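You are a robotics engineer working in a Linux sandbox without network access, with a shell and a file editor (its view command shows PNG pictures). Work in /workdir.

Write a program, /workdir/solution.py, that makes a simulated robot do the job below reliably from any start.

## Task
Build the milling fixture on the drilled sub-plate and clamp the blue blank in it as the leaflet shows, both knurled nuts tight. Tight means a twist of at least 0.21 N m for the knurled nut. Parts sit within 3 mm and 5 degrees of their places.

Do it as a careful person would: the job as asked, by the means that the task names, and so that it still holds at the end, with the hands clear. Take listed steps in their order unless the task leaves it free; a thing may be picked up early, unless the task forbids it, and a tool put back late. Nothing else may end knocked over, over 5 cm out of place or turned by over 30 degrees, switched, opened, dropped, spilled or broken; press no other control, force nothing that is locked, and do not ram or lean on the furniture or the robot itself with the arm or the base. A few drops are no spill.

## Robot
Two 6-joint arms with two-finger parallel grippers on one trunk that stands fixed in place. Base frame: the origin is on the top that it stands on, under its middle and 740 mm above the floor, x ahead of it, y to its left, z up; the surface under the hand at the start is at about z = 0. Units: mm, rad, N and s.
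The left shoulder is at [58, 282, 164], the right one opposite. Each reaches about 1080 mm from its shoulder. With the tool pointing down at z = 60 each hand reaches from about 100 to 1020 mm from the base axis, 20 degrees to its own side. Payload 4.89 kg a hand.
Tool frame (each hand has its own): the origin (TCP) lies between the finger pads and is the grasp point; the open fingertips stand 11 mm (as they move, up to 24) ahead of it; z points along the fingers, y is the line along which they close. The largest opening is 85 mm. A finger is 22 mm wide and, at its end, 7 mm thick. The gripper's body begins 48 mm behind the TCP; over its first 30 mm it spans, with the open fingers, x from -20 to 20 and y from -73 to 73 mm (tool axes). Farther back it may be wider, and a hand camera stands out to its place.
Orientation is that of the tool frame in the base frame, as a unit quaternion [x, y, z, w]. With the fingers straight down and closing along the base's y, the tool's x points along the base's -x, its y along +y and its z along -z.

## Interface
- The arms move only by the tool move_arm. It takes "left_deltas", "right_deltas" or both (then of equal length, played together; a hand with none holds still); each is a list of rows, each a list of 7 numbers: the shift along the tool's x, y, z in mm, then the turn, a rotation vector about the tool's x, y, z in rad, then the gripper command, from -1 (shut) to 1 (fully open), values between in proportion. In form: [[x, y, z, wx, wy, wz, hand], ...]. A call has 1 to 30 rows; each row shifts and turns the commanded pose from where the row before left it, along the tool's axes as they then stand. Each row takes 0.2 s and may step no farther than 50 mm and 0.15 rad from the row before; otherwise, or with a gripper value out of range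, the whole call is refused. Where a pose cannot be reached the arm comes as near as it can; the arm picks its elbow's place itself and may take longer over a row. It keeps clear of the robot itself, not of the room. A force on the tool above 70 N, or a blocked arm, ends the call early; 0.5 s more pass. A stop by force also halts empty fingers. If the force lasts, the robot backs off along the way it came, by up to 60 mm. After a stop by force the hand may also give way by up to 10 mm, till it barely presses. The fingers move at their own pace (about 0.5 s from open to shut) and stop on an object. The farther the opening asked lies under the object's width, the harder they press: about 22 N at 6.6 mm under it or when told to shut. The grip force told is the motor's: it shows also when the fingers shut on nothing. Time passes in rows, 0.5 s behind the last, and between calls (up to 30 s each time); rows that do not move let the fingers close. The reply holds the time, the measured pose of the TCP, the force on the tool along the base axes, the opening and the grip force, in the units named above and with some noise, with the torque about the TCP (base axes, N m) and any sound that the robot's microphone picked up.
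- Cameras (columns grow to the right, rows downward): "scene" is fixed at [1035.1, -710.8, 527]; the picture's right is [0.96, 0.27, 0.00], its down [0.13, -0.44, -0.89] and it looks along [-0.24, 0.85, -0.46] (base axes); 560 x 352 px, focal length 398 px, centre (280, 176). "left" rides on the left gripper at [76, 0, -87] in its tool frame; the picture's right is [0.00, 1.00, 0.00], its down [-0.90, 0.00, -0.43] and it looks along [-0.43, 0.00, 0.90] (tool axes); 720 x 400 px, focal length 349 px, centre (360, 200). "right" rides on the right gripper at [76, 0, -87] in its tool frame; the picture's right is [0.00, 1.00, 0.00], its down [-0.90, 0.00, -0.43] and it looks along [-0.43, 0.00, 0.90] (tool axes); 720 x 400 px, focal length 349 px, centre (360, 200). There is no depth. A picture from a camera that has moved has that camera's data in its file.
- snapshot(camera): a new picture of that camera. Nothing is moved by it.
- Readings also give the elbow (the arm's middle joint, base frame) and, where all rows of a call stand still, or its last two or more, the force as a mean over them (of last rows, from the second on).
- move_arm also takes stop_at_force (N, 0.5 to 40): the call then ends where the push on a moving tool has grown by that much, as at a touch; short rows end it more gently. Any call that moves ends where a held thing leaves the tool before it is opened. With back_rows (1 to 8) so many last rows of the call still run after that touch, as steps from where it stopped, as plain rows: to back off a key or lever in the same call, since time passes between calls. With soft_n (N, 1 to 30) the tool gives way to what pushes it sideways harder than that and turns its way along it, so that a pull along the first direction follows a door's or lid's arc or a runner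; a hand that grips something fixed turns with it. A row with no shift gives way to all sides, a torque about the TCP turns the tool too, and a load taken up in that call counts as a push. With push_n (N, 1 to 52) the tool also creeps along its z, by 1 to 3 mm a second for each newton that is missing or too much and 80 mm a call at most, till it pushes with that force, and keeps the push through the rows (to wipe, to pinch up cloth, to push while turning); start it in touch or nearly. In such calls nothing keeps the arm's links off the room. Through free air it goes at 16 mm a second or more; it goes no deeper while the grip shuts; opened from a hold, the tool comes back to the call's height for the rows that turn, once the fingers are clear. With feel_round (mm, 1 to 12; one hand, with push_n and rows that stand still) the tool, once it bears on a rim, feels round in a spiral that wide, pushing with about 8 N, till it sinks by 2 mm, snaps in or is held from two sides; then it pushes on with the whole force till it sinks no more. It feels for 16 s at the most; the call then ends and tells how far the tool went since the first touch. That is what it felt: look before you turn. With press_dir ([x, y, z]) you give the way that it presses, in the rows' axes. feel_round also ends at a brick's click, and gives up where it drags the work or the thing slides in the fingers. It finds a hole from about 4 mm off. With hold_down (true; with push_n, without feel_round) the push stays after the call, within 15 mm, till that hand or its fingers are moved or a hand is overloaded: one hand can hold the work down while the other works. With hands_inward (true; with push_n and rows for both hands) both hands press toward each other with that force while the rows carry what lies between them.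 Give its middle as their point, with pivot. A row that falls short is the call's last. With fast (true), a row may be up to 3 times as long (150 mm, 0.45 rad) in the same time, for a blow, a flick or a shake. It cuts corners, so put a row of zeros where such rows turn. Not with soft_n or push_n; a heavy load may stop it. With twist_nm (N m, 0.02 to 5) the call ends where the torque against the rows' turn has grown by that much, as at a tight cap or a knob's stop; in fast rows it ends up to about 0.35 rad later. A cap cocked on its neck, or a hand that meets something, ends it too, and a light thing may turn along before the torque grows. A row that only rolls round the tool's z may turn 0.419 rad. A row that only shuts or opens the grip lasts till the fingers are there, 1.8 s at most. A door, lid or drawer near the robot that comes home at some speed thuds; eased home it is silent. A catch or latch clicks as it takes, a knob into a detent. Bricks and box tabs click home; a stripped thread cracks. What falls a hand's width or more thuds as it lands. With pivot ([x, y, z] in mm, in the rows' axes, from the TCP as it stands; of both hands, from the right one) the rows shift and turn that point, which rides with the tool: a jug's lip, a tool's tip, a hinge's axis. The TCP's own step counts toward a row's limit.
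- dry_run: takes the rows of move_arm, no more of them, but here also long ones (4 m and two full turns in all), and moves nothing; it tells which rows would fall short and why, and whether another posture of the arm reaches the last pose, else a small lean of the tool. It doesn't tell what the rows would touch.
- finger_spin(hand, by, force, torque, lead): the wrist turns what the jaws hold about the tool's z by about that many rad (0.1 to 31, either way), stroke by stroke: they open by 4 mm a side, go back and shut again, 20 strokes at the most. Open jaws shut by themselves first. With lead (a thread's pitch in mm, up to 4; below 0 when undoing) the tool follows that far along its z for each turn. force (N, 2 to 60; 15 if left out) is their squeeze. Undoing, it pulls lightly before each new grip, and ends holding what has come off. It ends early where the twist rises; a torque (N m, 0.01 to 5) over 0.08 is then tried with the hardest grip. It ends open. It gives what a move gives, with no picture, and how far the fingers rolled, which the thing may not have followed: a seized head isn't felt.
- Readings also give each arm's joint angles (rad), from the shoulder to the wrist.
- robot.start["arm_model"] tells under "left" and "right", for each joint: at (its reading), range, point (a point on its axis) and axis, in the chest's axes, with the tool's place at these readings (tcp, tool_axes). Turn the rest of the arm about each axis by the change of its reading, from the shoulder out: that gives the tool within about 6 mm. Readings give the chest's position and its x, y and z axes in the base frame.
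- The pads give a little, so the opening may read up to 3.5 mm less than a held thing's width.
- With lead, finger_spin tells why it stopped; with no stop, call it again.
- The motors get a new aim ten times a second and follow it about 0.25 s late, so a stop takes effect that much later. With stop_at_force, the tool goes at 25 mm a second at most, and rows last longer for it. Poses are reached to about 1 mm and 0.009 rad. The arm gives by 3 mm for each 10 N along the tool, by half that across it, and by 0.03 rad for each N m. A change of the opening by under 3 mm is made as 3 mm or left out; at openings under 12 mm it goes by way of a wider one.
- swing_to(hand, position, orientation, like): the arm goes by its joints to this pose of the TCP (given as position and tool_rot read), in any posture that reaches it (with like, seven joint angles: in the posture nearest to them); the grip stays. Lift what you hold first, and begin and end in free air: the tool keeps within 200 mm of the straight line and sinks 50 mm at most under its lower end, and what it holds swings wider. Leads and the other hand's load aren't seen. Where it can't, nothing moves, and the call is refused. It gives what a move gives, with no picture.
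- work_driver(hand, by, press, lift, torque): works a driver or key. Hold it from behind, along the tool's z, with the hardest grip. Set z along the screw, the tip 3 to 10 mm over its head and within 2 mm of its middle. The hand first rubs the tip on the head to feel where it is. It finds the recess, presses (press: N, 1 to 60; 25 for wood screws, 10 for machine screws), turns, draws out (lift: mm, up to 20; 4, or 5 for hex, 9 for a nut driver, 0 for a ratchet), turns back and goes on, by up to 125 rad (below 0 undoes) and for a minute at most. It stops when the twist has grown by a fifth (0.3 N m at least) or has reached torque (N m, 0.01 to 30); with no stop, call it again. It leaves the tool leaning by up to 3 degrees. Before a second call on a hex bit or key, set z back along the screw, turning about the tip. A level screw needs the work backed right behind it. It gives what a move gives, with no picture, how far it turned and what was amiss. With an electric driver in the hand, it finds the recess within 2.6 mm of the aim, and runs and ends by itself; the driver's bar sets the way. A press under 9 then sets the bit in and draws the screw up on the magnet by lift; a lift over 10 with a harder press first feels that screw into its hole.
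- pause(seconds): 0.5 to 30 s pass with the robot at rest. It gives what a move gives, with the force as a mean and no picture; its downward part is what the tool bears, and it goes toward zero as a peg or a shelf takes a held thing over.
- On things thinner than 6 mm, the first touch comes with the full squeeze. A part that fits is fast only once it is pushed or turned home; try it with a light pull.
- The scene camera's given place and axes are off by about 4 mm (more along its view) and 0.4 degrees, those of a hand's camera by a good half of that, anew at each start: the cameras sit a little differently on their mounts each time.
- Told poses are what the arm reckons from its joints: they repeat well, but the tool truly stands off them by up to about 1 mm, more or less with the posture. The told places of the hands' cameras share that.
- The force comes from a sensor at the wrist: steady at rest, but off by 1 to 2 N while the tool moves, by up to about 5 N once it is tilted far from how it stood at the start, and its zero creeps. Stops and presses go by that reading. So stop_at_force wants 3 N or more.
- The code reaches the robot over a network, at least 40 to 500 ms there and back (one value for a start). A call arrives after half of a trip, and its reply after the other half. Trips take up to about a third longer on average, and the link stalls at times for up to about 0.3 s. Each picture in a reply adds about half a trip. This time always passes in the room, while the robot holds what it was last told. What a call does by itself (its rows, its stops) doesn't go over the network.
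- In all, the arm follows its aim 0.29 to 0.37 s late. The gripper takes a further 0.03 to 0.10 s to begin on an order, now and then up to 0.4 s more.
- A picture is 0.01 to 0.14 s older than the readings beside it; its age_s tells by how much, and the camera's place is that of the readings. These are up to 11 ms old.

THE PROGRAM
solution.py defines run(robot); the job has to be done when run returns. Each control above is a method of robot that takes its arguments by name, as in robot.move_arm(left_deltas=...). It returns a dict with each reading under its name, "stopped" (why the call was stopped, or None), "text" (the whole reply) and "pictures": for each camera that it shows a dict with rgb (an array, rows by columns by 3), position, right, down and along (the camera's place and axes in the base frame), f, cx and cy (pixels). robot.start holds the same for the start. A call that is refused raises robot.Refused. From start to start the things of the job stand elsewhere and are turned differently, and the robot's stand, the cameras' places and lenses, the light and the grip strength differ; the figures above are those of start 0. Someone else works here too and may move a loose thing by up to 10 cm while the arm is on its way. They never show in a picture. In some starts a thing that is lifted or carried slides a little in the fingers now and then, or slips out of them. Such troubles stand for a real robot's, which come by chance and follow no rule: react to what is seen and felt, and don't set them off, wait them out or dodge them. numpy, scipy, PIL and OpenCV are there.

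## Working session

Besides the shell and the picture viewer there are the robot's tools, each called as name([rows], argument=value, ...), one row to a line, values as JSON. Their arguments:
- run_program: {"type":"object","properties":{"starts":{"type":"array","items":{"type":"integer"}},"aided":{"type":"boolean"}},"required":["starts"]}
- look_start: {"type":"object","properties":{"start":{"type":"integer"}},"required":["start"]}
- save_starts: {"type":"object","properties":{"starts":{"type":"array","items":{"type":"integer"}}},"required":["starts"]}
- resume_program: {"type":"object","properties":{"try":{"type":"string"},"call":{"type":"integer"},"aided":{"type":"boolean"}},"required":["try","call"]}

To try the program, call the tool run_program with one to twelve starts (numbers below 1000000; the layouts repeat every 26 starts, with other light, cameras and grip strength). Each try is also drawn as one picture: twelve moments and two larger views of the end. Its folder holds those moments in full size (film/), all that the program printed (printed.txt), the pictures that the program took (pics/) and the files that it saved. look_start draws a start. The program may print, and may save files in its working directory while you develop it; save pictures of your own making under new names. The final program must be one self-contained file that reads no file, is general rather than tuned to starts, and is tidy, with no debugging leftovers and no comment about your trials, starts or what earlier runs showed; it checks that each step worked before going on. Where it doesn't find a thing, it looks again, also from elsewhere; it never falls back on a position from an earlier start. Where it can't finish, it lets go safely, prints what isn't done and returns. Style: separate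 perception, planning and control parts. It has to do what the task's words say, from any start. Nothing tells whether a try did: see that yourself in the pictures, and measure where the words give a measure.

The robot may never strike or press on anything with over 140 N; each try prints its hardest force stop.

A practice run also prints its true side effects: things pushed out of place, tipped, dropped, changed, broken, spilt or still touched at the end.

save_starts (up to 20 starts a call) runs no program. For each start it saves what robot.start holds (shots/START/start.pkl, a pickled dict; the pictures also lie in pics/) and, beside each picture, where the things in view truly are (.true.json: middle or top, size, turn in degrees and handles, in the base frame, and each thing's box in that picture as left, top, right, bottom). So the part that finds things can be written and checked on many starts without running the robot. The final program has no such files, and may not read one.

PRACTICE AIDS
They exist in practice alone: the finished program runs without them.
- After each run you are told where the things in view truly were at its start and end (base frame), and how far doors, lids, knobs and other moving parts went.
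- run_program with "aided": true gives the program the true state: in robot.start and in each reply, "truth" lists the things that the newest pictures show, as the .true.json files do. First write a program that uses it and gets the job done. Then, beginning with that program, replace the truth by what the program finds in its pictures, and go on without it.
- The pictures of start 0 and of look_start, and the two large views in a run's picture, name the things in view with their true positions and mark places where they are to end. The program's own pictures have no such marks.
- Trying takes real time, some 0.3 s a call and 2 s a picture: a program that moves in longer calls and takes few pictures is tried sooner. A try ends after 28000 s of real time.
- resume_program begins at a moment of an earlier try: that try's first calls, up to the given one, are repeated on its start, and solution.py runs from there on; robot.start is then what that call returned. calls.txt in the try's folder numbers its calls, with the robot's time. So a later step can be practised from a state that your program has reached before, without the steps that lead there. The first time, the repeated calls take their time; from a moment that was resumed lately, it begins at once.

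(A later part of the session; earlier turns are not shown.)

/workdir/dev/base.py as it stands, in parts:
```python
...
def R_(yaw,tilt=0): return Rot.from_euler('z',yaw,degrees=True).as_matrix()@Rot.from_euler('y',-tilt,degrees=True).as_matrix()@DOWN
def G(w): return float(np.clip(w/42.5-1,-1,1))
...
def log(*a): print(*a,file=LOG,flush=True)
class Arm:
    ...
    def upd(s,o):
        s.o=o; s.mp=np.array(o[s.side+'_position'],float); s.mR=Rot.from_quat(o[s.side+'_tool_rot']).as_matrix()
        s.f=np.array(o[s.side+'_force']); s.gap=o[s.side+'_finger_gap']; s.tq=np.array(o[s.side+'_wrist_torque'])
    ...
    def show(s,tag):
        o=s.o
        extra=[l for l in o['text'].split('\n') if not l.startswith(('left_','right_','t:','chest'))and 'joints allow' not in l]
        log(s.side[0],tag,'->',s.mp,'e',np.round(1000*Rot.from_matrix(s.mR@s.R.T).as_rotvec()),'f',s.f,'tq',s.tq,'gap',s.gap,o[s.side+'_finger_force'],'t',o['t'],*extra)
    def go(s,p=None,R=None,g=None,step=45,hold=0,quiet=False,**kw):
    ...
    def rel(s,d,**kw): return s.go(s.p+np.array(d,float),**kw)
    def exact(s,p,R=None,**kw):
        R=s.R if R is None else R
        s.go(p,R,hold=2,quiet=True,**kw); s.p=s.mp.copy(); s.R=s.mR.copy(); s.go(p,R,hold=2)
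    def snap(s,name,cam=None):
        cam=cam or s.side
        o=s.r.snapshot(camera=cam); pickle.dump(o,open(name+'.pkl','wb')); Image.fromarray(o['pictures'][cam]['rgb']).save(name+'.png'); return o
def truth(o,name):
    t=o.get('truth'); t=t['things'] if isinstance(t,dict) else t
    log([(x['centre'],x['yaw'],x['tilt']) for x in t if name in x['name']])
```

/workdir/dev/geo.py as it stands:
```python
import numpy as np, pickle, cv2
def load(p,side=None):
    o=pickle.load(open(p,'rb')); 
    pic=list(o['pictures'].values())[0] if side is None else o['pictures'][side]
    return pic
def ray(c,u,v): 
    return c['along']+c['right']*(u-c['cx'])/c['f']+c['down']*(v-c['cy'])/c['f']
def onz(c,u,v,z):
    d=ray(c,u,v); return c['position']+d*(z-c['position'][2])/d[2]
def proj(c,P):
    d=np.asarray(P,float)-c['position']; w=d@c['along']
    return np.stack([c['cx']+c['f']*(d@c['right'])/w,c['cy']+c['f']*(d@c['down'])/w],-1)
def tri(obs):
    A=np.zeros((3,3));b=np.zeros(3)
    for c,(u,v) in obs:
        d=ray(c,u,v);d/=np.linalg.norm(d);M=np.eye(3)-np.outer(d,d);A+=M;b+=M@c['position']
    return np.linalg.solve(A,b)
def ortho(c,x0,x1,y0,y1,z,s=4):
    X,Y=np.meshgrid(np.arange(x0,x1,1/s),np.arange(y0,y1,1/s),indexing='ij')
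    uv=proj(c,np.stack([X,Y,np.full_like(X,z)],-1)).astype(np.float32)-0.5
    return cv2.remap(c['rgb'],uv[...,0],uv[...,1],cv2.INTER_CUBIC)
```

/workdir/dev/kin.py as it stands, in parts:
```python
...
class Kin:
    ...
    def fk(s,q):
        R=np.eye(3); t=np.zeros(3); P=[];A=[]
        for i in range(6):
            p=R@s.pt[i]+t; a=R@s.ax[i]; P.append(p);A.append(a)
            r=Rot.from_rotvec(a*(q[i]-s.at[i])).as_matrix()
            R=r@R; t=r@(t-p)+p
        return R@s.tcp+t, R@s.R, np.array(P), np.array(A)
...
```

```bash
cd /workdir; cat dev/base.py dev/kin.py > solution.py; cat >> solution.py <<'E'
def run(robot):
    L=Arm(robot,'left'); A=Arm(robot,'right')
    lf=[t for t in robot.start['truth'] if t['name']=='leaflet' and t['centre'][0]>400][0]
    if lf['centre'][1]>150: P,O,q1s=A,L,(0.30,0.36,0.42,0.48,0.55,0.65)
    else: P,O,q1s=L,A,(-0.45,-0.35,-0.25,-0.12,0,0.15,0.3)
    K=Kin(robot.start,P.side)
    O.go([O.p[0],O.p[1],450],quiet=True); O.go([330,250 if O is L else -200,540],quiet=True)
    P.go([P.p[0],P.p[1],450],quiet=True)
    truth(O.snap('o'),'leaflet')
    def pose(q1,q2): 
        p,R,_,_=K.fk(np.array([q1,q2,0.45,q2+0.45+0.8,1.571,0])); return p,R
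    for q1 in q1s:
        P.go(*pose(q1,0.85),quiet=True); P.exact(*pose(q1,0.92))
        for q2 in np.arange(0.92,1.33,0.01):
            o=P.go(*pose(q1,q2),quiet=True)
            if 'leant' in o['text'] or o['stopped']:
                log('HIT',o[P.side+'_joint angles'],[l for l in o['text'].split('\n') if 'leant' in l]); O.snap(f'h{q1}'); break
        else: log('free',o[P.side+'_joint angles'])
        P.go(*pose(q1,0.85),quiet=True)
        truth(O.snap('o'),'leaflet')
E
```

```text
(no output)
```

run_program(starts=[8,6], aided=true)

```text
start 8: the program ran to its end; ended at 201 s after 204 calls; force stops 0; side effects: none; picture: runs/009_start8/film.png
truly, at the start (base frame, mm): heel post middle [815.0, -256.0, 34.0], turned -180.0 degrees; heel post middle [815.0, -212.0, 34.0], turned -180.0 degrees; locating pin middle [815.0, -168.0, 26.0], turned -180.0 degrees; locating pin middle [815.0, -124.0, 26.0], turned -180.0 degrees; rest button middle [865.0, -256.0, 18.0], turned -180.0 degrees; rest button middle [865.0, -212.0, 18.0], turned -180.0 degrees; rest button middle [865.0, -168.0, 18.0], turned -180.0 degrees; milling blank middle [1001.0, 38.0, 12.0], turned 80.0 degrees; strap clamp middle [740.0, 361.0, 6.0], turned 75.0 degrees; thick washer middle [886.0, 357.0, 4.0], turned -150.0 degrees; strap clamp middle [823.0, 364.0, 6.0], turned 78.0 degrees; thick washer middle [941.0, 423.0, 4.0], turned 165.0 degrees; knurled nut middle [942.0, 314.0, 9.0], turned -177.0 degrees; knurled nut middle [988.0, 400.0, 9.0], turned -177.0 degrees; leaflet middle [580.0, 209.0, 133.0], turned 84.0 degrees; leaflet middle [214.0, 110.0, 133.0], turned -90.0 degrees
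truly, at the end (base frame, mm): heel post middle [815.0, -256.0, 34.0], turned -180.0 degrees; heel post middle [815.0, -212.0, 34.0], turned -180.0 degrees; locating pin middle [815.0, -168.0, 26.0], turned -180.0 degrees; locating pin middle [815.0, -124.0, 26.0], turned -180.0 degrees; rest button middle [865.0, -256.0, 18.0], turned -180.0 degrees; rest button middle [865.0, -212.0, 18.0], turned -180.0 degrees; rest button middle [865.0, -168.0, 18.0], turned -180.0 degrees; milling blank middle [1001.0, 38.0, 12.0], turned 80.0 degrees; strap clamp middle [740.0, 361.0, 6.0], turned 75.0 degrees; thick washer middle [886.0, 357.0, 4.0], turned -150.0 degrees; strap clamp middle [823.0, 364.0, 6.0], turned 78.0 degrees; thick washer middle [941.0, 423.0, 4.0], turned 165.0 degrees; knurled nut middle [942.0, 314.0, 9.0], turned -177.0 degrees; knurled nut middle [988.0, 400.0, 9.0], turned -177.0 degrees; leaflet middle [580.0, 209.0, 133.0], turned 84.0 degrees

start 6: the program ran to its end; ended at 255 s after 234 calls; force stops 0; side effects: none; picture: runs/009_start6/film.png
truly, at the start (base frame, mm): heel post middle [815.0, -256.0, 34.0], turned -180.0 degrees; heel post middle [815.0, -212.0, 34.0], turned -180.0 degrees; locating pin middle [815.0, -168.0, 26.0], turned -180.0 degrees; locating pin middle [815.0, -124.0, 26.0], turned -180.0 degrees; rest button middle [865.0, -256.0, 18.0], turned -180.0 degrees; rest button middle [865.0, -212.0, 18.0], turned -180.0 degrees; rest button middle [865.0, -168.0, 18.0], turned -180.0 degrees; milling blank middle [985.0, 13.0, 12.0], turned 128.0 degrees; strap clamp middle [744.0, 370.0, 6.0], turned 98.0 degrees; thick washer middle [800.0, 318.0, 4.0], turned 161.0 degrees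; strap clamp middle [801.0, 395.0, 6.0], turned 100.0 degrees; thick washer middle [893.0, 402.0, 4.0], turned -142.0 degrees; knurled nut middle [939.0, 331.0, 9.0], turned 166.0 degrees; knurled nut middle [957.0, 438.0, 9.0], turned -175.0 degrees; leaflet middle [515.0, 18.0, 133.0], turned 82.0 degrees; leaflet middle [214.0, 110.0, 133.0], turned -90.0 degrees
truly, at the end (base frame, mm): heel post middle [815.0, -256.0, 34.0], turned -180.0 degrees; heel post middle [815.0, -212.0, 34.0], turned -180.0 degrees; locating pin middle [815.0, -168.0, 26.0], turned -180.0 degrees; locating pin middle [815.0, -124.0, 26.0], turned -180.0 degrees; rest button middle [865.0, -256.0, 18.0], turned -180.0 degrees; rest button middle [865.0, -212.0, 18.0], turned -180.0 degrees; rest button middle [865.0, -168.0, 18.0], turned -180.0 degrees; milling blank middle [985.0, 13.0, 12.0], turned 128.0 degrees; strap clamp middle [744.0, 370.0, 6.0], turned 98.0 degrees; thick washer middle [800.0, 318.0, 4.0], turned 161.0 degrees; strap clamp middle [801.0, 395.0, 6.0], turned 100.0 degrees; thick washer middle [893.0, 402.0, 4.0], turned -142.0 degrees; knurled nut middle [939.0, 331.0, 9.0], turned 166.0 degrees; knurled nut middle [957.0, 438.0, 9.0], turned -175.0 degrees
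```

```bash
cd /workdir; for d in $(ls -d runs/* | tail -2); do echo $d; grep -v ' go ' $d/log.txt| cut -c1-230 ; ls $d; done
```

```text
runs/009_start6
[([515.0, 18.0, 133.0], 82.0, 0)]
free [-0.45, 1.321, 0.0, 0.449, 2.569, 1.567, -0.005]
[]
free [-0.349, 1.321, 0.0, 0.447, 2.567, 1.571, -0.002]
[]
free [-0.25, 1.316, 0.0, 0.459, 2.574, 1.569, -0.003]
[]
HIT [-0.12, 1.061, 0.0, 0.445, 2.307, 1.573, 0.003] ['the left upper arm leant on something, up to 11 N']
[]
HIT [0.002, 1.056, 0.0, 0.457, 2.32, 1.576, 0.0] ['the left upper arm leant on something, up to 10 N']
[]
HIT [0.15, 1.079, 0.0, 0.45, 2.33, 1.573, 0.002] ['the left upper arm leant on something, up to 7 N']
[]
HIT [0.3, 1.115, 0.0, 0.452, 2.372, 1.573, 0.0] ['the left upper arm leant on something, up to 11 N']
[]
calls.txt
film
film.png
h-0.12.pkl
h-0.12.png
h0.15.pkl
h0.15.png
h0.3.pkl
h0.3.png
h0.pkl
h0.png
log.txt
o.pkl
o.png
pics
printed.txt
solution.py
runs/009_start8
[]
free [0.298, 1.325, 0.0, 0.442, 2.569, 1.566, -0.005]
[]
free [0.36, 1.318, 0.0, 0.454, 2.567, 1.569, -0.002]
[]
HIT [0.421, 1.169, 0.0, 0.45, 2.428, 1.578, -0.003] ['the right upper arm leant on something, up to 9 N']
[]
HIT [0.48, 1.114, 0.0, 0.44, 2.351, 1.567, 0.0] ['the right upper arm leant on something, up to 6 N']
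[]
HIT [0.548, 1.1, 0.0, 0.449, 2.346, 1.573, 0.003] ['the right upper arm leant on something, up to 17 N']
[([580.0, 209.0, 133.0], 84.0, 0)]
HIT [0.649, 1.1, 0.0, 0.45, 2.347, 1.569, 0.002] ['the right upper arm leant on something, up to 5 N']
[([580.0, 209.0, 133.0], 84.0, 0)]
calls.txt
film
film.png
h0.42.pkl
h0.42.png
h0.48.pkl
h0.48.png
h0.55.pkl
h0.55.png
h0.65.pkl
h0.65.png
log.txt
o.pkl
o.png
pics
printed.txt
solution.py
```

```bash
cd /workdir; python3 -c "
from PIL import Image
W=Image.new('RGB',(1440,800))
for i,f in enumerate(['009_start8/h0.42','009_start8/h0.55','009_start6/h-0.12','009_start6/h0.3']): W.paste(Image.open(f'runs/{f}.png'),((i%2)*720,(i//2)*400))
W.save('pics/m.png')"
cat > dev/t4.py <<'E'
import numpy as np
def d(side,q1,q2):
    s=1 if side=='l' else -1
    a=np.array([np.cos(q1),-s*np.sin(q1),0]); n=np.array([-np.sin(q1),-s*np.cos(q1),0]); B=np.array([60,420*s,164.])
    u=a*np.sin(q2)+np.array([0,0,np.cos(q2)]); w=np.cross(n,u)
    out=[]
    for y in (-100,320):
        v=np.array([271,y,265])-B; out.append((round(v@u),round(v@n),round(abs(v@w))))
    Y=np.linspace(-100,320,421); V=np.stack([Y*0+271,Y,Y*0+265],1)-B-138*n
    D=np.linalg.norm(V-np.outer(V@u,u),axis=1)
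    print(side,q1,q2,'min',D.min().round(1),'corner(along,lat,vert)',out[0 if s<0 else 1])
for a in [('l',-.25,1.316),('l',-.25,1.2),('l',-.12,1.061),('l',0,1.056),('l',.15,1.079),('l',.3,1.115),('l',.286,1.023),('r',.36,1.318),('r',.421,1.169),('r',.48,1.114),('r',.548,1.1),('r',.649,1.1),('r',.41,1.18),('r',.468,1.134),('r',.496,1.112)]: d(*a)
E
python3 dev/t4.py
```

```text
l -0.25 1.316 min 53.6 corner(along,lat,vert) (199, 149, 52)
l -0.25 1.2 min 31.1 corner(along,lat,vert) (204, 149, 29)
l -0.12 1.061 min 7.4 corner(along,lat,vert) (222, 125, 8)
l 0 1.056 min 16.0 corner(along,lat,vert) (233, 100, 16)
l 0.15 1.079 min 21.5 corner(along,lat,vert) (245, 67, 17)
l 0.3 1.115 min 25.1 corner(along,lat,vert) (252, 33, 11)
l 0.286 1.023 min 48.9 corner(along,lat,vert) (249, 36, 34)
r 0.36 1.318 min 89.5 corner(along,lat,vert) (326, 225, 20)
r 0.421 1.169 min 75.6 corner(along,lat,vert) (337, 206, 33)
r 0.48 1.114 min 74.8 corner(along,lat,vert) (345, 186, 57)
r 0.548 1.1 min 71.9 corner(along,lat,vert) (355, 163, 67)
r 0.649 1.1 min 74.7 corner(along,lat,vert) (368, 127, 74)
r 0.41 1.18 min 77.0 corner(along,lat,vert) (335, 209, 29)
r 0.468 1.134 min 71.9 corner(along,lat,vert) (344, 190, 49)
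r 0.496 1.112 min 73.1 corner(along,lat,vert) (348, 181, 59)
```

View /workdir/pics/m.png

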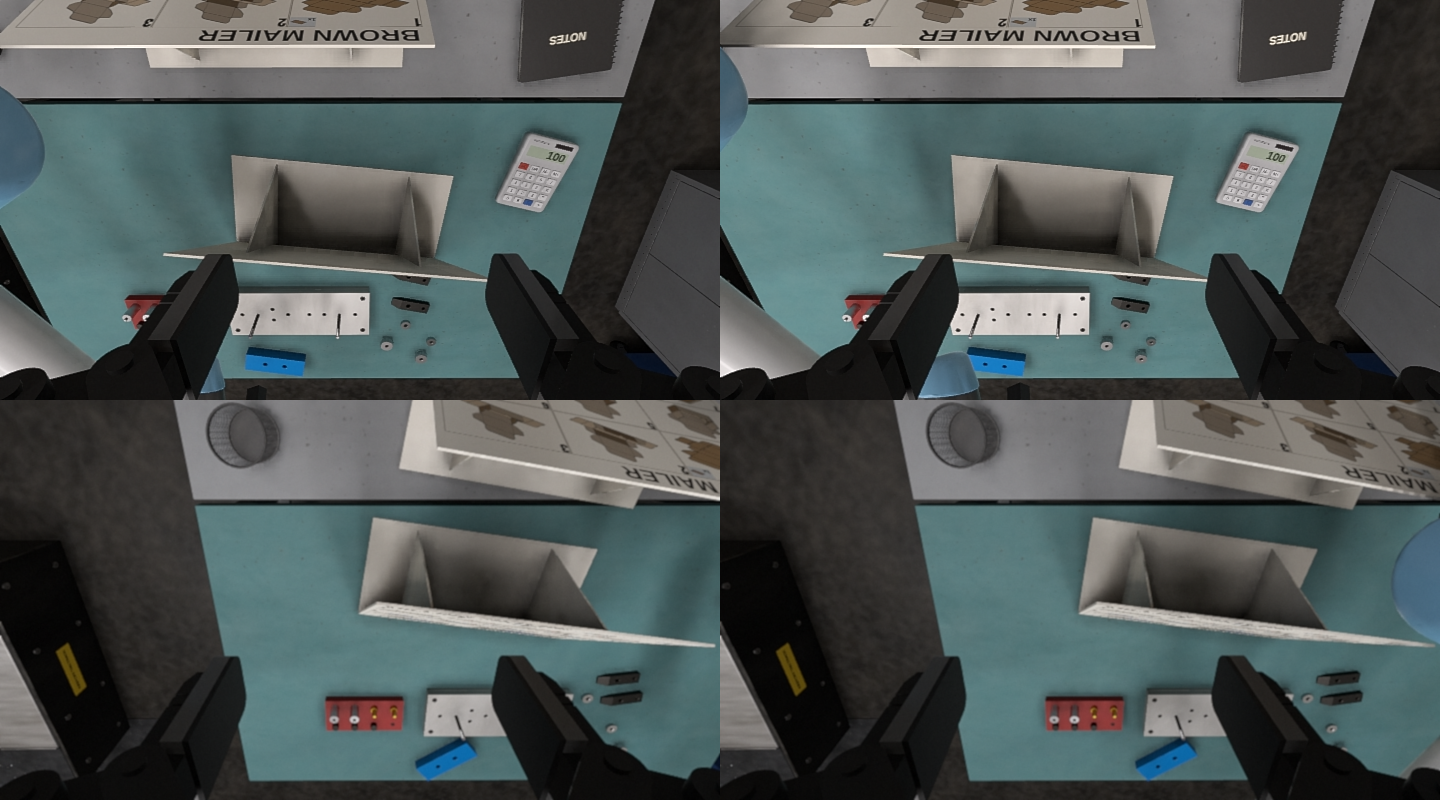

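```bash
cd /workdir; cat dev/base.py dev/kin.py > solution.py; cat >> solution.py <<'E'
def stand(o):
    return [(t['centre'],t['yaw'],t['tilt'],t['foot_top_z']) for t in o['truth'] if t['name']=='leaflet' and t['centre'][0]<400]
def run(robot):
    L=Arm(robot,'left'); A=Arm(robot,'right')
    lf=[t for t in robot.start['truth'] if t['name']=='leaflet' and t['centre'][0]>400][0]
    if lf['centre'][1]>150: P,O,q1s=A,L,(0.65,0.55,0.48,0.42,0.39)
    else: P,O,q1s=L,A,(0.3,0.15,0,-0.12,-0.25,-0.35,-0.45)
    K=Kin(robot.start,P.side)
    O.go([O.p[0],O.p[1],450],quiet=True); O.go([420,150 if O is L else -100,560],quiet=True)
    for y in (80,160): O.go(R=R_(y),quiet=True)
    P.go([P.p[0],P.p[1],450],quiet=True)
    def pose(q1,q2): 
        p,R,_,_=K.fk(np.array([q1,q2,0.6,q2+0.6+0.8,1.571,0])); return p,R
    for q1 in q1s:
        P.go(*pose(q1,0.7),quiet=True); P.exact(*pose(q1,0.75))
        s0=stand(O.snap(f'o{q1}')); log(s0)
        for q2 in np.arange(0.75,1.33,0.012):
            o=P.go(*pose(q1,q2),quiet=True)
            if 'leant' in o['text'] or o['stopped'] or stand(o)!=s0:
                log('HIT',o[P.side+'_joint angles'],stand(o),[l for l in o['text'].split('\n') if 'leant' in l]); O.snap(f'h{q1}'); break
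        else: log('free',o[P.side+'_joint angles'])
        P.go(*pose(q1,0.7),quiet=True)
E
```

```text
(no output)
```

run_program(starts=[8,6], aided=true)

```text
start 8: the program ran to its end; ended at 215 s after 215 calls; force stops 0; side effects: none; picture: runs/010_start8/film.png
truly, at the start (base frame, mm): heel post middle [815.0, -256.0, 34.0], turned -180.0 degrees; heel post middle [815.0, -212.0, 34.0], turned -180.0 degrees; locating pin middle [815.0, -168.0, 26.0], turned -180.0 degrees; locating pin middle [815.0, -124.0, 26.0], turned -180.0 degrees; rest button middle [865.0, -256.0, 18.0], turned -180.0 degrees; rest button middle [865.0, -212.0, 18.0], turned -180.0 degrees; rest button middle [865.0, -168.0, 18.0], turned -180.0 degrees; milling blank middle [1001.0, 38.0, 12.0], turned 80.0 degrees; strap clamp middle [740.0, 361.0, 6.0], turned 75.0 degrees; thick washer middle [886.0, 357.0, 4.0], turned -150.0 degrees; strap clamp middle [823.0, 364.0, 6.0], turned 78.0 degrees; thick washer middle [941.0, 423.0, 4.0], turned 165.0 degrees; knurled nut middle [942.0, 314.0, 9.0], turned -177.0 degrees; knurled nut middle [988.0, 400.0, 9.0], turned -177.0 degrees; leaflet middle [580.0, 209.0, 133.0], turned 84.0 degrees; leaflet middle [214.0, 110.0, 133.0], turned -90.0 degrees
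truly, at the end (base frame, mm): heel post middle [815.0, -256.0, 34.0], turned -180.0 degrees; heel post middle [815.0, -212.0, 34.0], turned -180.0 degrees; locating pin middle [815.0, -168.0, 26.0], turned -180.0 degrees; locating pin middle [815.0, -124.0, 26.0], turned -180.0 degrees; rest button middle [865.0, -256.0, 18.0], turned -180.0 degrees; rest button middle [865.0, -212.0, 18.0], turned -180.0 degrees; rest button middle [865.0, -168.0, 18.0], turned -180.0 degrees; milling blank middle [1002.0, 38.0, 12.0], turned 80.0 degrees; strap clamp middle [740.0, 361.0, 6.0], turned 75.0 degrees; thick washer middle [886.0, 357.0, 4.0], turned -150.0 degrees; strap clamp middle [823.0, 364.0, 6.0], turned 78.0 degrees; thick washer middle [941.0, 423.0, 4.0], turned 165.0 degrees; knurled nut middle [942.0, 314.0, 9.0], turned -177.0 degrees; knurled nut middle [988.0, 400.0, 9.0], turned -177.0 degrees

start 6: the program ran to its end; ended at 204 s after 185 calls; force stops 0; side effects: none; picture: runs/010_start6/film.png
truly, at the start (base frame, mm): heel post middle [815.0, -256.0, 34.0], turned -180.0 degrees; heel post middle [815.0, -212.0, 34.0], turned -180.0 degrees; locating pin middle [815.0, -168.0, 26.0], turned -180.0 degrees; locating pin middle [815.0, -124.0, 26.0], turned -180.0 degrees; rest button middle [865.0, -256.0, 18.0], turned -180.0 degrees; rest button middle [865.0, -212.0, 18.0], turned -180.0 degrees; rest button middle [865.0, -168.0, 18.0], turned -180.0 degrees; milling blank middle [985.0, 13.0, 12.0], turned 128.0 degrees; strap clamp middle [744.0, 370.0, 6.0], turned 98.0 degrees; thick washer middle [800.0, 318.0, 4.0], turned 161.0 degrees; strap clamp middle [801.0, 395.0, 6.0], turned 100.0 degrees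; thick washer middle [893.0, 402.0, 4.0], turned -142.0 degrees; knurled nut middle [939.0, 331.0, 9.0], turned 166.0 degrees; knurled nut middle [957.0, 438.0, 9.0], turned -175.0 degrees; leaflet middle [515.0, 18.0, 133.0], turned 82.0 degrees; leaflet middle [214.0, 110.0, 133.0], turned -90.0 degrees
truly, at the end (base frame, mm): heel post middle [815.0, -256.0, 34.0], turned -180.0 degrees; heel post middle [815.0, -212.0, 34.0], turned -180.0 degrees; locating pin middle [815.0, -168.0, 26.0], turned -180.0 degrees; locating pin middle [815.0, -124.0, 26.0], turned -180.0 degrees; rest button middle [865.0, -256.0, 18.0], turned -180.0 degrees; rest button middle [865.0, -212.0, 18.0], turned -180.0 degrees; rest button middle [865.0, -168.0, 18.0], turned -180.0 degrees; milling blank middle [985.0, 13.0, 12.0], turned 128.0 degrees; strap clamp middle [744.0, 370.0, 6.0], turned 98.0 degrees; thick washer middle [800.0, 318.0, 4.0], turned 161.0 degrees; strap clamp middle [801.0, 395.0, 6.0], turned 100.0 degrees; thick washer middle [893.0, 402.0, 4.0], turned -142.0 degrees; knurled nut middle [939.0, 331.0, 9.0], turned 166.0 degrees; knurled nut middle [957.0, 438.0, 9.0], turned -175.0 degrees
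```

```bash
cd /workdir; for d in $(ls -d runs/* | tail -2); do echo $d; grep -v ' go ' $d/log.txt| cut -c1-230 ; done
```

```text
runs/010_start6
[]
HIT [0.3, 1.035, 0.0, 0.606, 2.443, 1.571, 0.0] [] ['the left upper arm leant on something, up to 14 N']
[]
HIT [0.148, 0.977, 0.0, 0.595, 2.368, 1.571, -0.003] [] ['the left upper arm leant on something, up to 11 N']
[]
HIT [0.0, 0.927, 0.0, 0.606, 2.339, 1.574, 0.0] [] ['the left upper arm leant on something, up to 11 N']
[]
HIT [-0.12, 0.885, 0.0, 0.593, 2.274, 1.571, 0.003] [] ['the left upper arm leant on something, up to 8 N']
[]
HIT [-0.251, 0.843, 0.0, 0.606, 2.251, 1.567, 0.002] [] ['the left upper arm leant on something, up to 8 N']
[]
HIT [-0.349, 0.833, 0.0, 0.602, 2.234, 1.573, 0.002] [] ['the left upper arm leant on something, up to 5 N']
[]
free [-0.449, 1.326, 0.0, 0.595, 2.723, 1.574, 0.002]
runs/010_start8
[]
HIT [0.634, 1.068, 0.0, 0.775, 2.609, 1.566, 0.019] [] ['the right forearm leant on something, up to 5 N']
[]
HIT [0.55, 1.098, 0.0, 0.6, 2.501, 1.574, 0.002] [] ['the right upper arm leant on something, up to 16 N']
[]
HIT [0.48, 1.11, 0.0, 0.599, 2.512, 1.573, -0.002] [] ['the right upper arm leant on something, up to 8 N']
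[]
HIT [0.421, 1.166, 0.0, 0.607, 2.573, 1.573, 0.009] [] ['the right upper arm leant on something, up to 8 N']
[]
free [0.391, 1.323, 0.0, 0.604, 2.73, 1.58, -0.002]
```

```bash
cd /workdir; python3 -c "
from PIL import Image
W=Image.new('RGB',(1440,800))
for i,f in enumerate(['010_start6/o0.3','010_start6/h0.3','010_start8/o0.55','010_start8/h0.55']): W.paste(Image.open(f'runs/{f}.png'),((i%2)*720,(i//2)*400))
W.save('pics/m.png')"
```

```text
(no output)
```

View /workdir/pics/m.png

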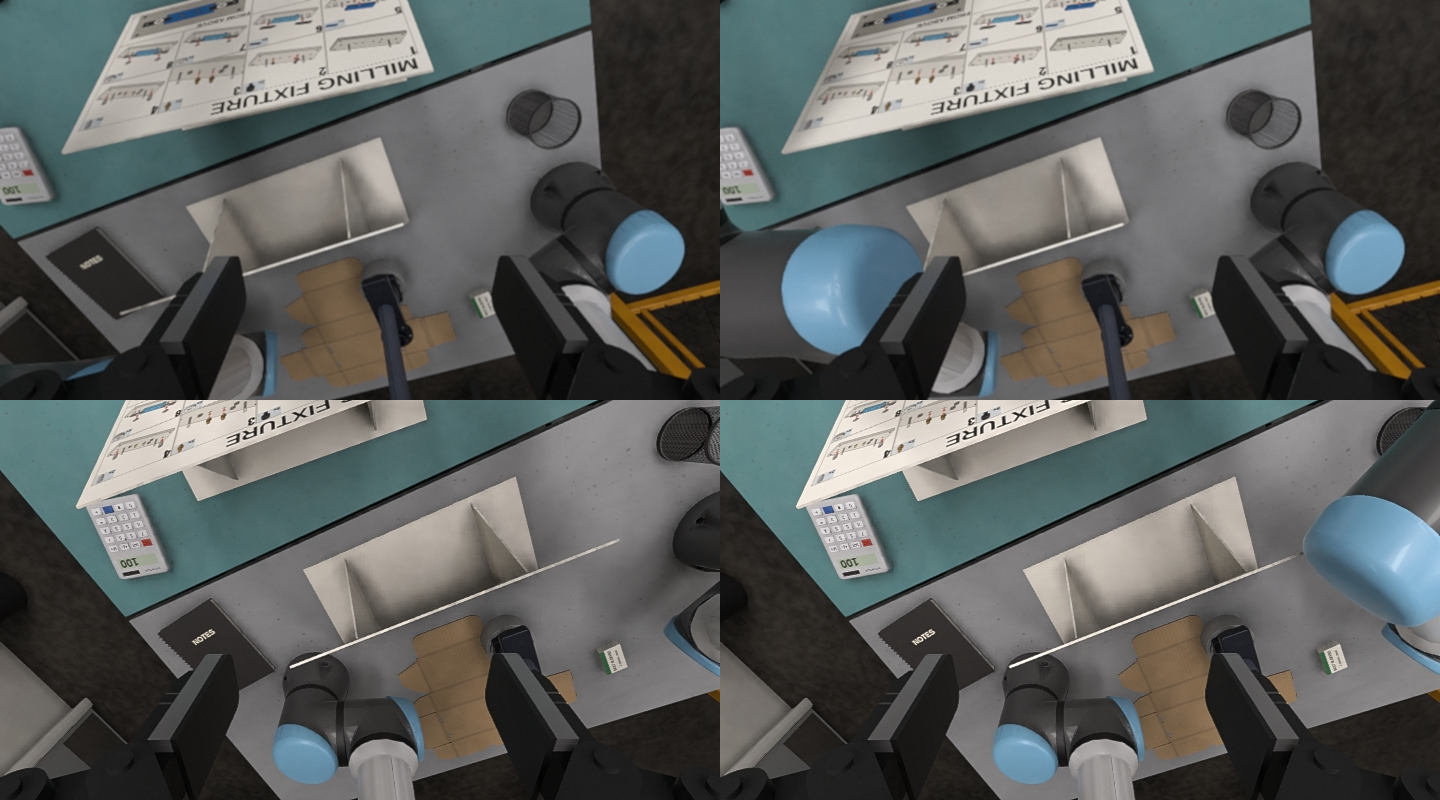

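```bash
cd /workdir; cat dev/base.py > solution.py; cat >> solution.py <<'E'
def run(robot):
    L=Arm(robot,'left'); A=Arm(robot,'right')
    A.go([550,-450,450],quiet=True)
    L.go([L.p[0],L.p[1],450],quiet=True)
    Rs=np.array([[0,1,0],[0.866025,0,-.5],[-.5,0,-0.866025]]).T
    Rs=Rot.from_matrix(Rs).as_matrix()
    top=np.array([271,180,265.]); z=Rs[:,2]
    L.go(top-100*z+[0,0,60],R_(-90),g=G(50),quiet=True); L.exact(top-60*z,Rs); L.snap('a0'); L.go(top,step=15,hold=3); L.snap('a1')
    L.go(g=-1,hold=4); L.go(hold=3); L.rel([0,0,2],hold=3); L.rel([0,0,2],hold=3); L.rel([0,0,2],hold=3); L.snap('a2'); L.rel([0,0,-4],hold=3)
    for i in range(2): L.rel([0,-110,0],step=15,hold=3)
    L.rel([0,0,-2],hold=3); L.go(g=G(50),hold=3); L.snap('a3'); L.go(L.p-70*z); L.snap('a4'); L.snap('a5','scene')
    L.go([500,250,450],R_(0),quiet=True); L.go([800,250,300],g=-1,quiet=True)
    # drag
    R=R_(-22,35); zt=R[:,2]
    tip=np.array([960,70,24+6.3])
    L.go(tip-24.3*zt+[0,0,100],R); L.exact(tip-24.3*zt+[0,0,8]); truth(L.snap('b0'),'blank')
    L.rel([0,0,-14],step=2,stop_at_force=4); L.go(hold=3); L.rel([0,0,-3],hold=3)
    for i in range(3):
        o=L.rel([-8,15,0],step=4); truth(o,'blank')
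    L.snap('b1'); L.rel([0,0,80]); truth(L.snap('b2'),'blank')
    # nut
    L.go([859,464,150],R_(0),g=G(50)); L.exact([859,464,26.5]); L.go(g=-1,hold=3); L.rel([0,0,110],hold=3); L.snap('n0')
    L.exact([835,202,122]); L.snap('n1'); L.rel([0,0,-30],step=2,stop_at_force=4); L.go(hold=3); truth(L.snap('n2'),'nut')
    L.go(hold=3,push_n=6,feel_round=3); truth(L.snap('n3'),'nut')
    for i in range(3):
        o=L.go(R=L.R@Rot.from_rotvec([0,0,0.8]).as_matrix(),push_n=5); truth(o,'nut')
    for i in range(3):
        o=robot.finger_spin(hand='left',by=6.28,force=15,torque=0.3,lead=1.25); L.upd(o); L.show('spin'); truth(L.snap(f'n{4+i}'),'nut')
E
```

```text
(no output)
```

run_program(starts=[10], aided=true)

```text
start 10: the program ran to its end; ended at 176 s after 61 calls; force stops 0; side effects: sample leaflet was pushed out of place; picture: runs/011_start10/film.png
truly, at the start (base frame, mm): heel post middle [815.0, -256.0, 34.0], turned -180.0 degrees; heel post middle [815.0, -212.0, 34.0], turned -180.0 degrees; locating pin middle [815.0, -168.0, 26.0], turned -180.0 degrees; locating pin middle [815.0, -124.0, 26.0], turned -180.0 degrees; rest button middle [865.0, -256.0, 18.0], turned -180.0 degrees; rest button middle [865.0, -212.0, 18.0], turned -180.0 degrees; rest button middle [865.0, -168.0, 18.0], turned -180.0 degrees; milling blank middle [967.0, 17.0, 12.0], turned 92.0 degrees; strap clamp middle [753.0, 384.0, 6.0], turned 76.0 degrees; thick washer middle [927.0, 302.0, 4.0], turned 149.0 degrees; strap clamp middle [815.0, 335.0, 6.0], turned 90.0 degrees; thick washer middle [858.0, 356.0, 4.0], turned 157.0 degrees; knurled nut middle [979.0, 287.0, 9.0], turned -150.0 degrees; knurled nut middle [859.0, 464.0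, 9.0], turned -178.0 degrees; leaflet middle [624.0, 82.0, 133.0], turned 85.0 degrees; calculator middle [500.0, 580.0, 10.0], turned 76.0 degrees
truly, at the end (base frame, mm): heel post middle [815.0, -256.0, 34.0], turned -180.0 degrees; heel post middle [815.0, -212.0, 34.0], turned -180.0 degrees; locating pin middle [815.0, -168.0, 26.0], turned -180.0 degrees; locating pin middle [815.0, -124.0, 26.0], turned -180.0 degrees; rest button middle [865.0, -256.0, 18.0], turned -180.0 degrees; rest button middle [865.0, -212.0, 18.0], turned -180.0 degrees; rest button middle [865.0, -168.0, 18.0], turned -180.0 degrees; milling blank middle [943.0, 62.0, 12.0], turned 92.0 degrees; strap clamp middle [753.0, 384.0, 6.0], turned 76.0 degrees; thick washer middle [927.0, 302.0, 4.0], turned 149.0 degrees; strap clamp middle [815.0, 335.0, 6.0], turned 90.0 degrees; thick washer middle [858.0, 356.0, 4.0], turned 157.0 degrees; knurled nut middle [979.0, 287.0, 9.0], turned -150.0 degrees; knurled nut middle [835.0, 202.0, 92.0], turned 46.0 degrees; leaflet middle [608.0, 62.0, 133.0], turned 87.0 degrees
truly, parts that move: brown mailer tuck flap turns from 90 (shut) to 0 (open) degrees: -0 at the start, -0 to -0 on the way, -0 at the end
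```

```bash
cd /workdir; for d in $(ls -d runs/* | tail -1); do echo $d; cat $d/log.txt| cut -c1-400 ; done
```

```text
runs/011_start10
l go [301.   180.   316.96]  -> [301.3 179.8 317. ] e [ 2. -1.  2.] f [ 0.   0.7 -1.2] tq [-0.09  0.1   0.  ] gap 50.4 0.1 t 9.8
l go [271. 180. 265.]  -> [271.8 180.  264.4] e [ 2. -1.  2.] f [ 0.   1.  -0.9] tq [-0.17  0.07  0.04] gap 50.4 0.0 t 12.4
l go [271. 180. 265.]  -> [271.7 180.1 264.7] e [ 2. -1.  2.] f [ 0.5  0.6 -0.6] tq [-0.09  0.01  0.  ] gap 2.7 23.5 t 14.9
l go [271. 180. 265.]  -> [271.7 180.1 264.7] e [ 2. -1.  2.] f [ 0.7  0.5 -0.7] tq [-0.09  0.06  0.  ] gap 2.7 23.6 t 16.5
l go [271. 180. 267.]  -> [271.4 180.  266.2] e [ 3. -3.  1.] f [-0.3  0.6 -3.4] tq [-0.07  0.02 -0.04] gap 2.7 23.7 t 18.0
l go [271. 180. 269.]  -> [271.2 180.1 267.8] e [ 6. -3. -0.] f [-0.1  0.5 -3.6] tq [ 0.02 -0.02 -0.02] gap 2.7 23.3 t 19.5
l go [271. 180. 271.]  -> [271.  180.3 269.8] e [ 3. -6.  1.] f [ 0.3  0.3 -4.2] tq [ 0.12 -0.03 -0.02] gap 2.7 23.9 t 21.0
l go [271. 180. 267.]  -> [270.9 180.2 266.3] e [ 0. -3.  1.] f [ 0.3  0.2 -2.8] tq [ 0.01 -0.03  0.01] gap 2.7 24.3 t 23.1
l go [271.  70. 267.]  -> [271.5  70.2 266.9] e [ 2. -4.  1.] f [-0.4  1.2 -3.3] tq [-0.04 -0.12  0.04] gap 2.7 24.0 t 26.0
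l go [271. -40. 267.]  -> [270.7 -41.  267.1] e [-1. -4.  0.] f [ 0.   0.8 -3.7] tq [ 0.07 -0.09  0.01] gap 2.7 23.6 t 28.9
l go [271. -40. 265.]  -> [271.1 -40.6 265.8] e [-3. -0.  1.] f [ 0.6  0.3 -1.8] tq [0.07 0.05 0.02] gap 2.7 23.8 t 30.4
l go [271. -40. 265.]  -> [271.2 -40.7 265. ] e [-3. -0.  1.] f [ 0.3  0.8 -0.9] tq [-0.13  0.11  0.02] gap 49.5 0.1 t 32.4
l go [306.   -40.   325.62]  -> [305.8 -40.3 326. ] e [-4. -1.  1.] f [-0.3  0.8 -1.4] tq [-0.13  0.06  0.01] gap 49.5 0.0 t 33.8
l go [947.08  75.22 150.21]  -> [947.3  71.9 150.9] e [ 0.  2. -4.] f [-0.3 -0.5  2. ] tq [0.11 0.13 0.05] gap 0.0 22.7 t 42.4
l go [947.08  75.22  58.21]  -> [948.1  75.8  59.3] e [-4. -3.  1.] f [ 0.1 -0.4  2.2] tq [0.13 0.19 0.03] gap 0.0 22.4 t 45.4 the left forearm leant on something, up to 58 N hardest press of base, trunk or arm so far: 58 N
[([967.0, 17.0, 12.0], 92.0, 0)]
l go [947.08  75.22  44.21] {'stop_at_force': 4} -> [948.1  76.2  49.6] e [-5. -7.  1.] f [-0.5 -0.3  4.5] tq [0.11 0.19 0.03] gap 0.0 18.2 t 48.0 the left forearm leant on something, up to 56 N hardest press of base, trunk or arm so far: 58 N stopped in row 7 (left hand): the force on the tool changed by as much as was asked; the commanded pose now lies on the row's line, as far along as the tool
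l go [948.1  76.2  49.6]  -> [948.1  76.2  49.6] e [2. 2. 2.] f [-0.5 -0.8  4.7] tq [0.1  0.13 0.04] gap 0.0 18.1 t 49.6 hardest press of base, trunk or arm so far: 58 N
l go [948.1  76.2  46.6]  -> [948.1  76.3  49.6] e [-0. -2.  0.] f [-0.7 -0.3  9.3] tq [0.11 0.17 0.03] gap 0.0 18.4 t 51.2 hardest press of base, trunk or arm so far: 58 N
l go [940.1  91.2  46.6]  -> [941.4  90.9  49.7] e [-1. -6. -0.] f [ 1.4 -2.8  9.1] tq [0.07 0.05 0.03] gap 0.0 17.6 t 52.9 hardest press of base, trunk or arm so far: 58 N
[([960.0, 31.0, 12.0], 92.0, 0)]
l go [932.1 106.2  46.6]  -> [933.  105.4  49.8] e [-3. -6. -1.] f [ 2.1 -1.9  8.9] tq [ 0.03  0.07 -0.01] gap 0.0 17.2 t 54.6 hardest press of base, trunk or arm so far: 58 N
[([951.0, 45.0, 12.0], 92.0, 0)]
l go [924.1 121.2  46.6]  -> [925.3 121.   49.8] e [-3. -6. -1.] f [ 0.8 -3.4  9.3] tq [ 0.09  0.13 -0.01] gap 0.0 17.6 t 56.3 hardest press of base, trunk or arm so far: 58 N
[([944.0, 61.0, 12.0], 92.0, 0)]
l go [924.1 121.2 126.6]  -> [924.7 121.7 125.4] e [2. 2. 0.] f [ 0.  -0.1  1.5] tq [ 0.05  0.09 -0.03] gap 0.0 22.8 t 57.9 hardest press of base, trunk or arm so far: 58 N
[([943.0, 62.0, 12.0], 92.0, 0)]
l go [859. 464. 150.]  -> [860.7 463.3 149.9] e [ 0.  0. -2.] f [-0.7 -0.2  0.4] tq [ 0.05 -0.1  -0.01] gap 50.1 0.0 t 61.5 hardest press of base, trunk or arm so far: 58 N
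l go [859.  464.   26.5]  -> [859.8 464.4  26.9] e [-2.  4.  0.] f [ 0.2 -0.3  0.4] tq [ 0.03  0.02 -0.02] gap 50.1 0.0 t 65.4 hardest press of base, trunk or arm so far: 58 N
l go [859.  464.   26.5]  -> [859.4 463.3  26.9] e [ 4.  0. -2.] f [0.1 0.2 0. ] tq [-0.02  0.01 -0.01] gap 30.0 27.6 t 67.1 hardest press of base, trunk or arm so far: 58 N
l go [859.  464.  136.5]  -> [859.2 463.6 137.4] e [ 4.  0. -2.] f [ 0.  -0.4 -1.2] tq [ 0.08  0.03 -0.01] gap 30.0 27.6 t 69.0 hardest press of base, trunk or arm so far: 58 N
l go [835. 202. 122.]  -> [835.4 202.6 122. ] e [ 4.  0. -2.] f [-0.1  0.4 -0.4] tq [-0.05  0.01  0.  ] gap 30.0 28.3 t 73.0 hardest press of base, trunk or arm so far: 58 N
l go [835. 202.  92.] {'stop_at_force': 4} -> [835.4 202.1 113.9] e [ 4.  0. -2.] f [-0.1 -0.2  0.5] tq [-0.02  0.05 -0.01] gap 30.0 28.2 t 75.2 hardest press of base, trunk or arm so far: 58 N stopped in row 6 (left hand): the force on the tool changed by as much as was asked; the commanded pose now lies on the row's line, as far along as the tool got
l go [835.4 202.1 113.9]  -> [835.4 202.1 113.9] e [ 0. -0.  2.] f [-0.1  0.1  0.5] tq [-0.05  0.05  0.01] gap 30.0 27.7 t 76.7 hardest press of base, trunk or arm so far: 58 N
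[([979.0, 287.0, 9.0], -150.0, 0), ([835.0, 202.0, 96.0], -178.0, 0)]
l go [835.4 202.1 113.9] {'push_n': 6, 'feel_round': 3} -> [835.2 202.1 113.7] e [-0. -8. -0.] f [ 1.3 -0.2  1.1] tq [-0.03 -0.01 -0.03] gap 30.0 28.4 t 80.7 the left tool went since the first touch: [-0.1, 0.0, -0.1] hardest press of base, trunk or arm so far: 58 N stopped in row 4 (left hand): it sank and bears again, or is held from two sides; the commanded pose is now the measured one
[([979.0, 287.0, 9.0], -150.0, 0), ([835.0, 202.0, 96.0], -178.0, 0)]
l go [835.2 202.1 113.7] {'push_n': 5} -> [835.2 201.7 113.5] e [-2.  3.  1.] f [-0.5  0.1  2.5] tq [0.03 0.   0.03] gap 30.0 27.9 t 82.9 hardest press of base, trunk or arm so far: 58 N
[([979.0, 287.0, 9.0], -150.0, 0), ([835.0, 202.0, 96.0], 136.0, 0)]
l go [835.2 201.7 113.5] {'push_n': 5} -> [834.7 201.6 113.2] e [-1. -2.  2.] f [-1.  -1.5  3.5] tq [-0.1   0.06  0.02] gap 30.0 28.0 t 84.9 hardest press of base, trunk or arm so far: 58 N
[([979.0, 287.0, 9.0], -150.0, 0), ([835.0, 202.0, 96.0], 90.0, 0)]
l go [834.7 201.6 113.2] {'push_n': 5} -> [834.3 201.8 113. ] e [ 2. -0. -6.] f [-1.8 -1.6  3.3] tq [-0.04  0.05  0.01] gap 30.0 27.9 t 86.8 hardest press of base, trunk or arm so far: 58 N
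[([979.0, 287.0, 9.0], -150.0, 0), ([835.0, 202.0, 96.0], 44.0, 0)]
l spin -> [834.9 202.2 111.8] e [ 2. -6. -4.] f [ 0.  -0.2  0.3] tq [ 0.02  0.03 -0.01] gap 44.7 0.0 t 116.3 hardest press of base, trunk or arm so far: 58 N fingers rolled: 6.283 strokes: 3
[([979.0, 287.0, 9.0], -150.0, 0), ([835.0, 202.0, 95.0], 45.0, 0)]
l spin -> [834.4 201.7 110.5] e [-2. -1.  4.] f [0.1 0.2 0.5] tq [-0.03  0.02 -0.03] gap 44.7 0.1 t 146.1 hardest press of base, trunk or arm so far: 58 N fingers rolled: 6.283 strokes: 3
[([979.0, 287.0, 9.0], -150.0, 0), ([835.0, 202.0, 93.0], 45.0, 0)]
l spin -> [834.9 202.7 109.1] e [-9. -5. 11.] f [-0.3  0.5  0.8] tq [-0.05 -0.03  0.01] gap 44.7 0.0 t 175.8 hardest press of base, trunk or arm so far: 58 N fingers rolled: 6.283 strokes: 3
[([979.0, 287.0, 9.0], -150.0, 0), ([835.0, 202.0, 92.0], 46.0, 0)]
```

```bash
cd /workdir
cat dev/base.py > solution.py; cat >> solution.py <<'E'
def look(A,cam,at,roll=0):
    al=np.array(at,float)-cam; al/=np.linalg.norm(al)
    r=np.array([1.,0,0]) if roll==0 else np.array([-1.,0,0]); r=r-al*(r@al); r/=np.linalg.norm(r); d=np.cross(al,r)
    C=np.array([[0,1,0],[-.9026,0,-.4305],[-.4305,0,.9026]]).T
    R=Rot.from_matrix(np.stack([r,d,al],1)@C.T).as_matrix()
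    A.go(np.array(cam)-R@np.array([76,0,-87.]),R)
def run(robot):
    L=Arm(robot,'left'); A=Arm(robot,'right')
    L.go([L.p[0],L.p[1],450],quiet=True); o=L.go([780,400,250],R_(0,20),hold=3); pickle.dump(o,open('L.pkl','wb'))
    A.go([550,-300,500],quiet=True); A.go(R=R_(90),quiet=True)
    look(A,np.array([500,-150,520.]),[500,350,400],1); A.snap('a0')
    look(A,np.array([450,0,850.]),[450,380,420],1); A.snap('a1')
    look(A,np.array([750,50,450.]),[750,400,330],1); A.snap('a2')
    L.go(g=G(20),hold=3); A.snap('a3')
    o=L.go(R=R_(90,0),hold=3);pickle.dump(o,open('L2.pkl','wb')); look(A,np.array([780,150,400.]),[780,400,290],1); A.snap('a4')
    o=L.go(R=R_(0,0),hold=3);pickle.dump(o,open('L3.pkl','wb')); A.snap('a5')
E
```

```text
(no output)
```

run_program(starts=[6], aided=true)

```text
start 6: the program ran to its end; ended at 31 s after 17 calls; force stops 0; side effects: mill leaflet is still touched; sample leaflet is still touched; picture: runs/012_start6/film.png
truly, at the start (base frame, mm): heel post middle [815.0, -256.0, 34.0], turned -180.0 degrees; heel post middle [815.0, -212.0, 34.0], turned -180.0 degrees; locating pin middle [815.0, -168.0, 26.0], turned -180.0 degrees; locating pin middle [815.0, -124.0, 26.0], turned -180.0 degrees; rest button middle [865.0, -256.0, 18.0], turned -180.0 degrees; rest button middle [865.0, -212.0, 18.0], turned -180.0 degrees; rest button middle [865.0, -168.0, 18.0], turned -180.0 degrees; milling blank middle [985.0, 13.0, 12.0], turned 128.0 degrees; strap clamp middle [744.0, 370.0, 6.0], turned 98.0 degrees; thick washer middle [800.0, 318.0, 4.0], turned 161.0 degrees; strap clamp middle [801.0, 395.0, 6.0], turned 100.0 degrees; thick washer middle [893.0, 402.0, 4.0], turned -142.0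 degrees; knurled nut middle [939.0, 331.0, 9.0], turned 166.0 degrees; knurled nut middle [957.0, 438.0, 9.0], turned -175.0 degrees; leaflet middle [515.0, 18.0, 133.0], turned 82.0 degrees; leaflet middle [214.0, 110.0, 133.0], turned -90.0 degrees
truly, at the end (base frame, mm): heel post middle [815.0, -256.0, 34.0], turned -180.0 degrees; heel post middle [815.0, -212.0, 34.0], turned -180.0 degrees; locating pin middle [815.0, -168.0, 26.0], turned -180.0 degrees; locating pin middle [815.0, -124.0, 26.0], turned -180.0 degrees; rest button middle [865.0, -256.0, 18.0], turned -180.0 degrees; rest button middle [865.0, -212.0, 18.0], turned -180.0 degrees; rest button middle [865.0, -168.0, 18.0], turned -180.0 degrees; milling blank middle [985.0, 13.0, 12.0], turned 128.0 degrees; strap clamp middle [744.0, 370.0, 6.0], turned 98.0 degrees; thick washer middle [800.0, 318.0, 4.0], turned 161.0 degrees; strap clamp middle [801.0, 395.0, 6.0], turned 100.0 degrees; thick washer middle [893.0, 402.0, 4.0], turned -142.0 degrees; knurled nut middle [939.0, 331.0, 9.0], turned 166.0 degrees; knurled nut middle [957.0, 438.0, 9.0], turned -175.0 degrees; calculator middle [500.0, 580.0, 10.0], turned 76.0 degrees; leaflet middle [519.0, 17.0, 133.0], turned 83.0 degrees
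```

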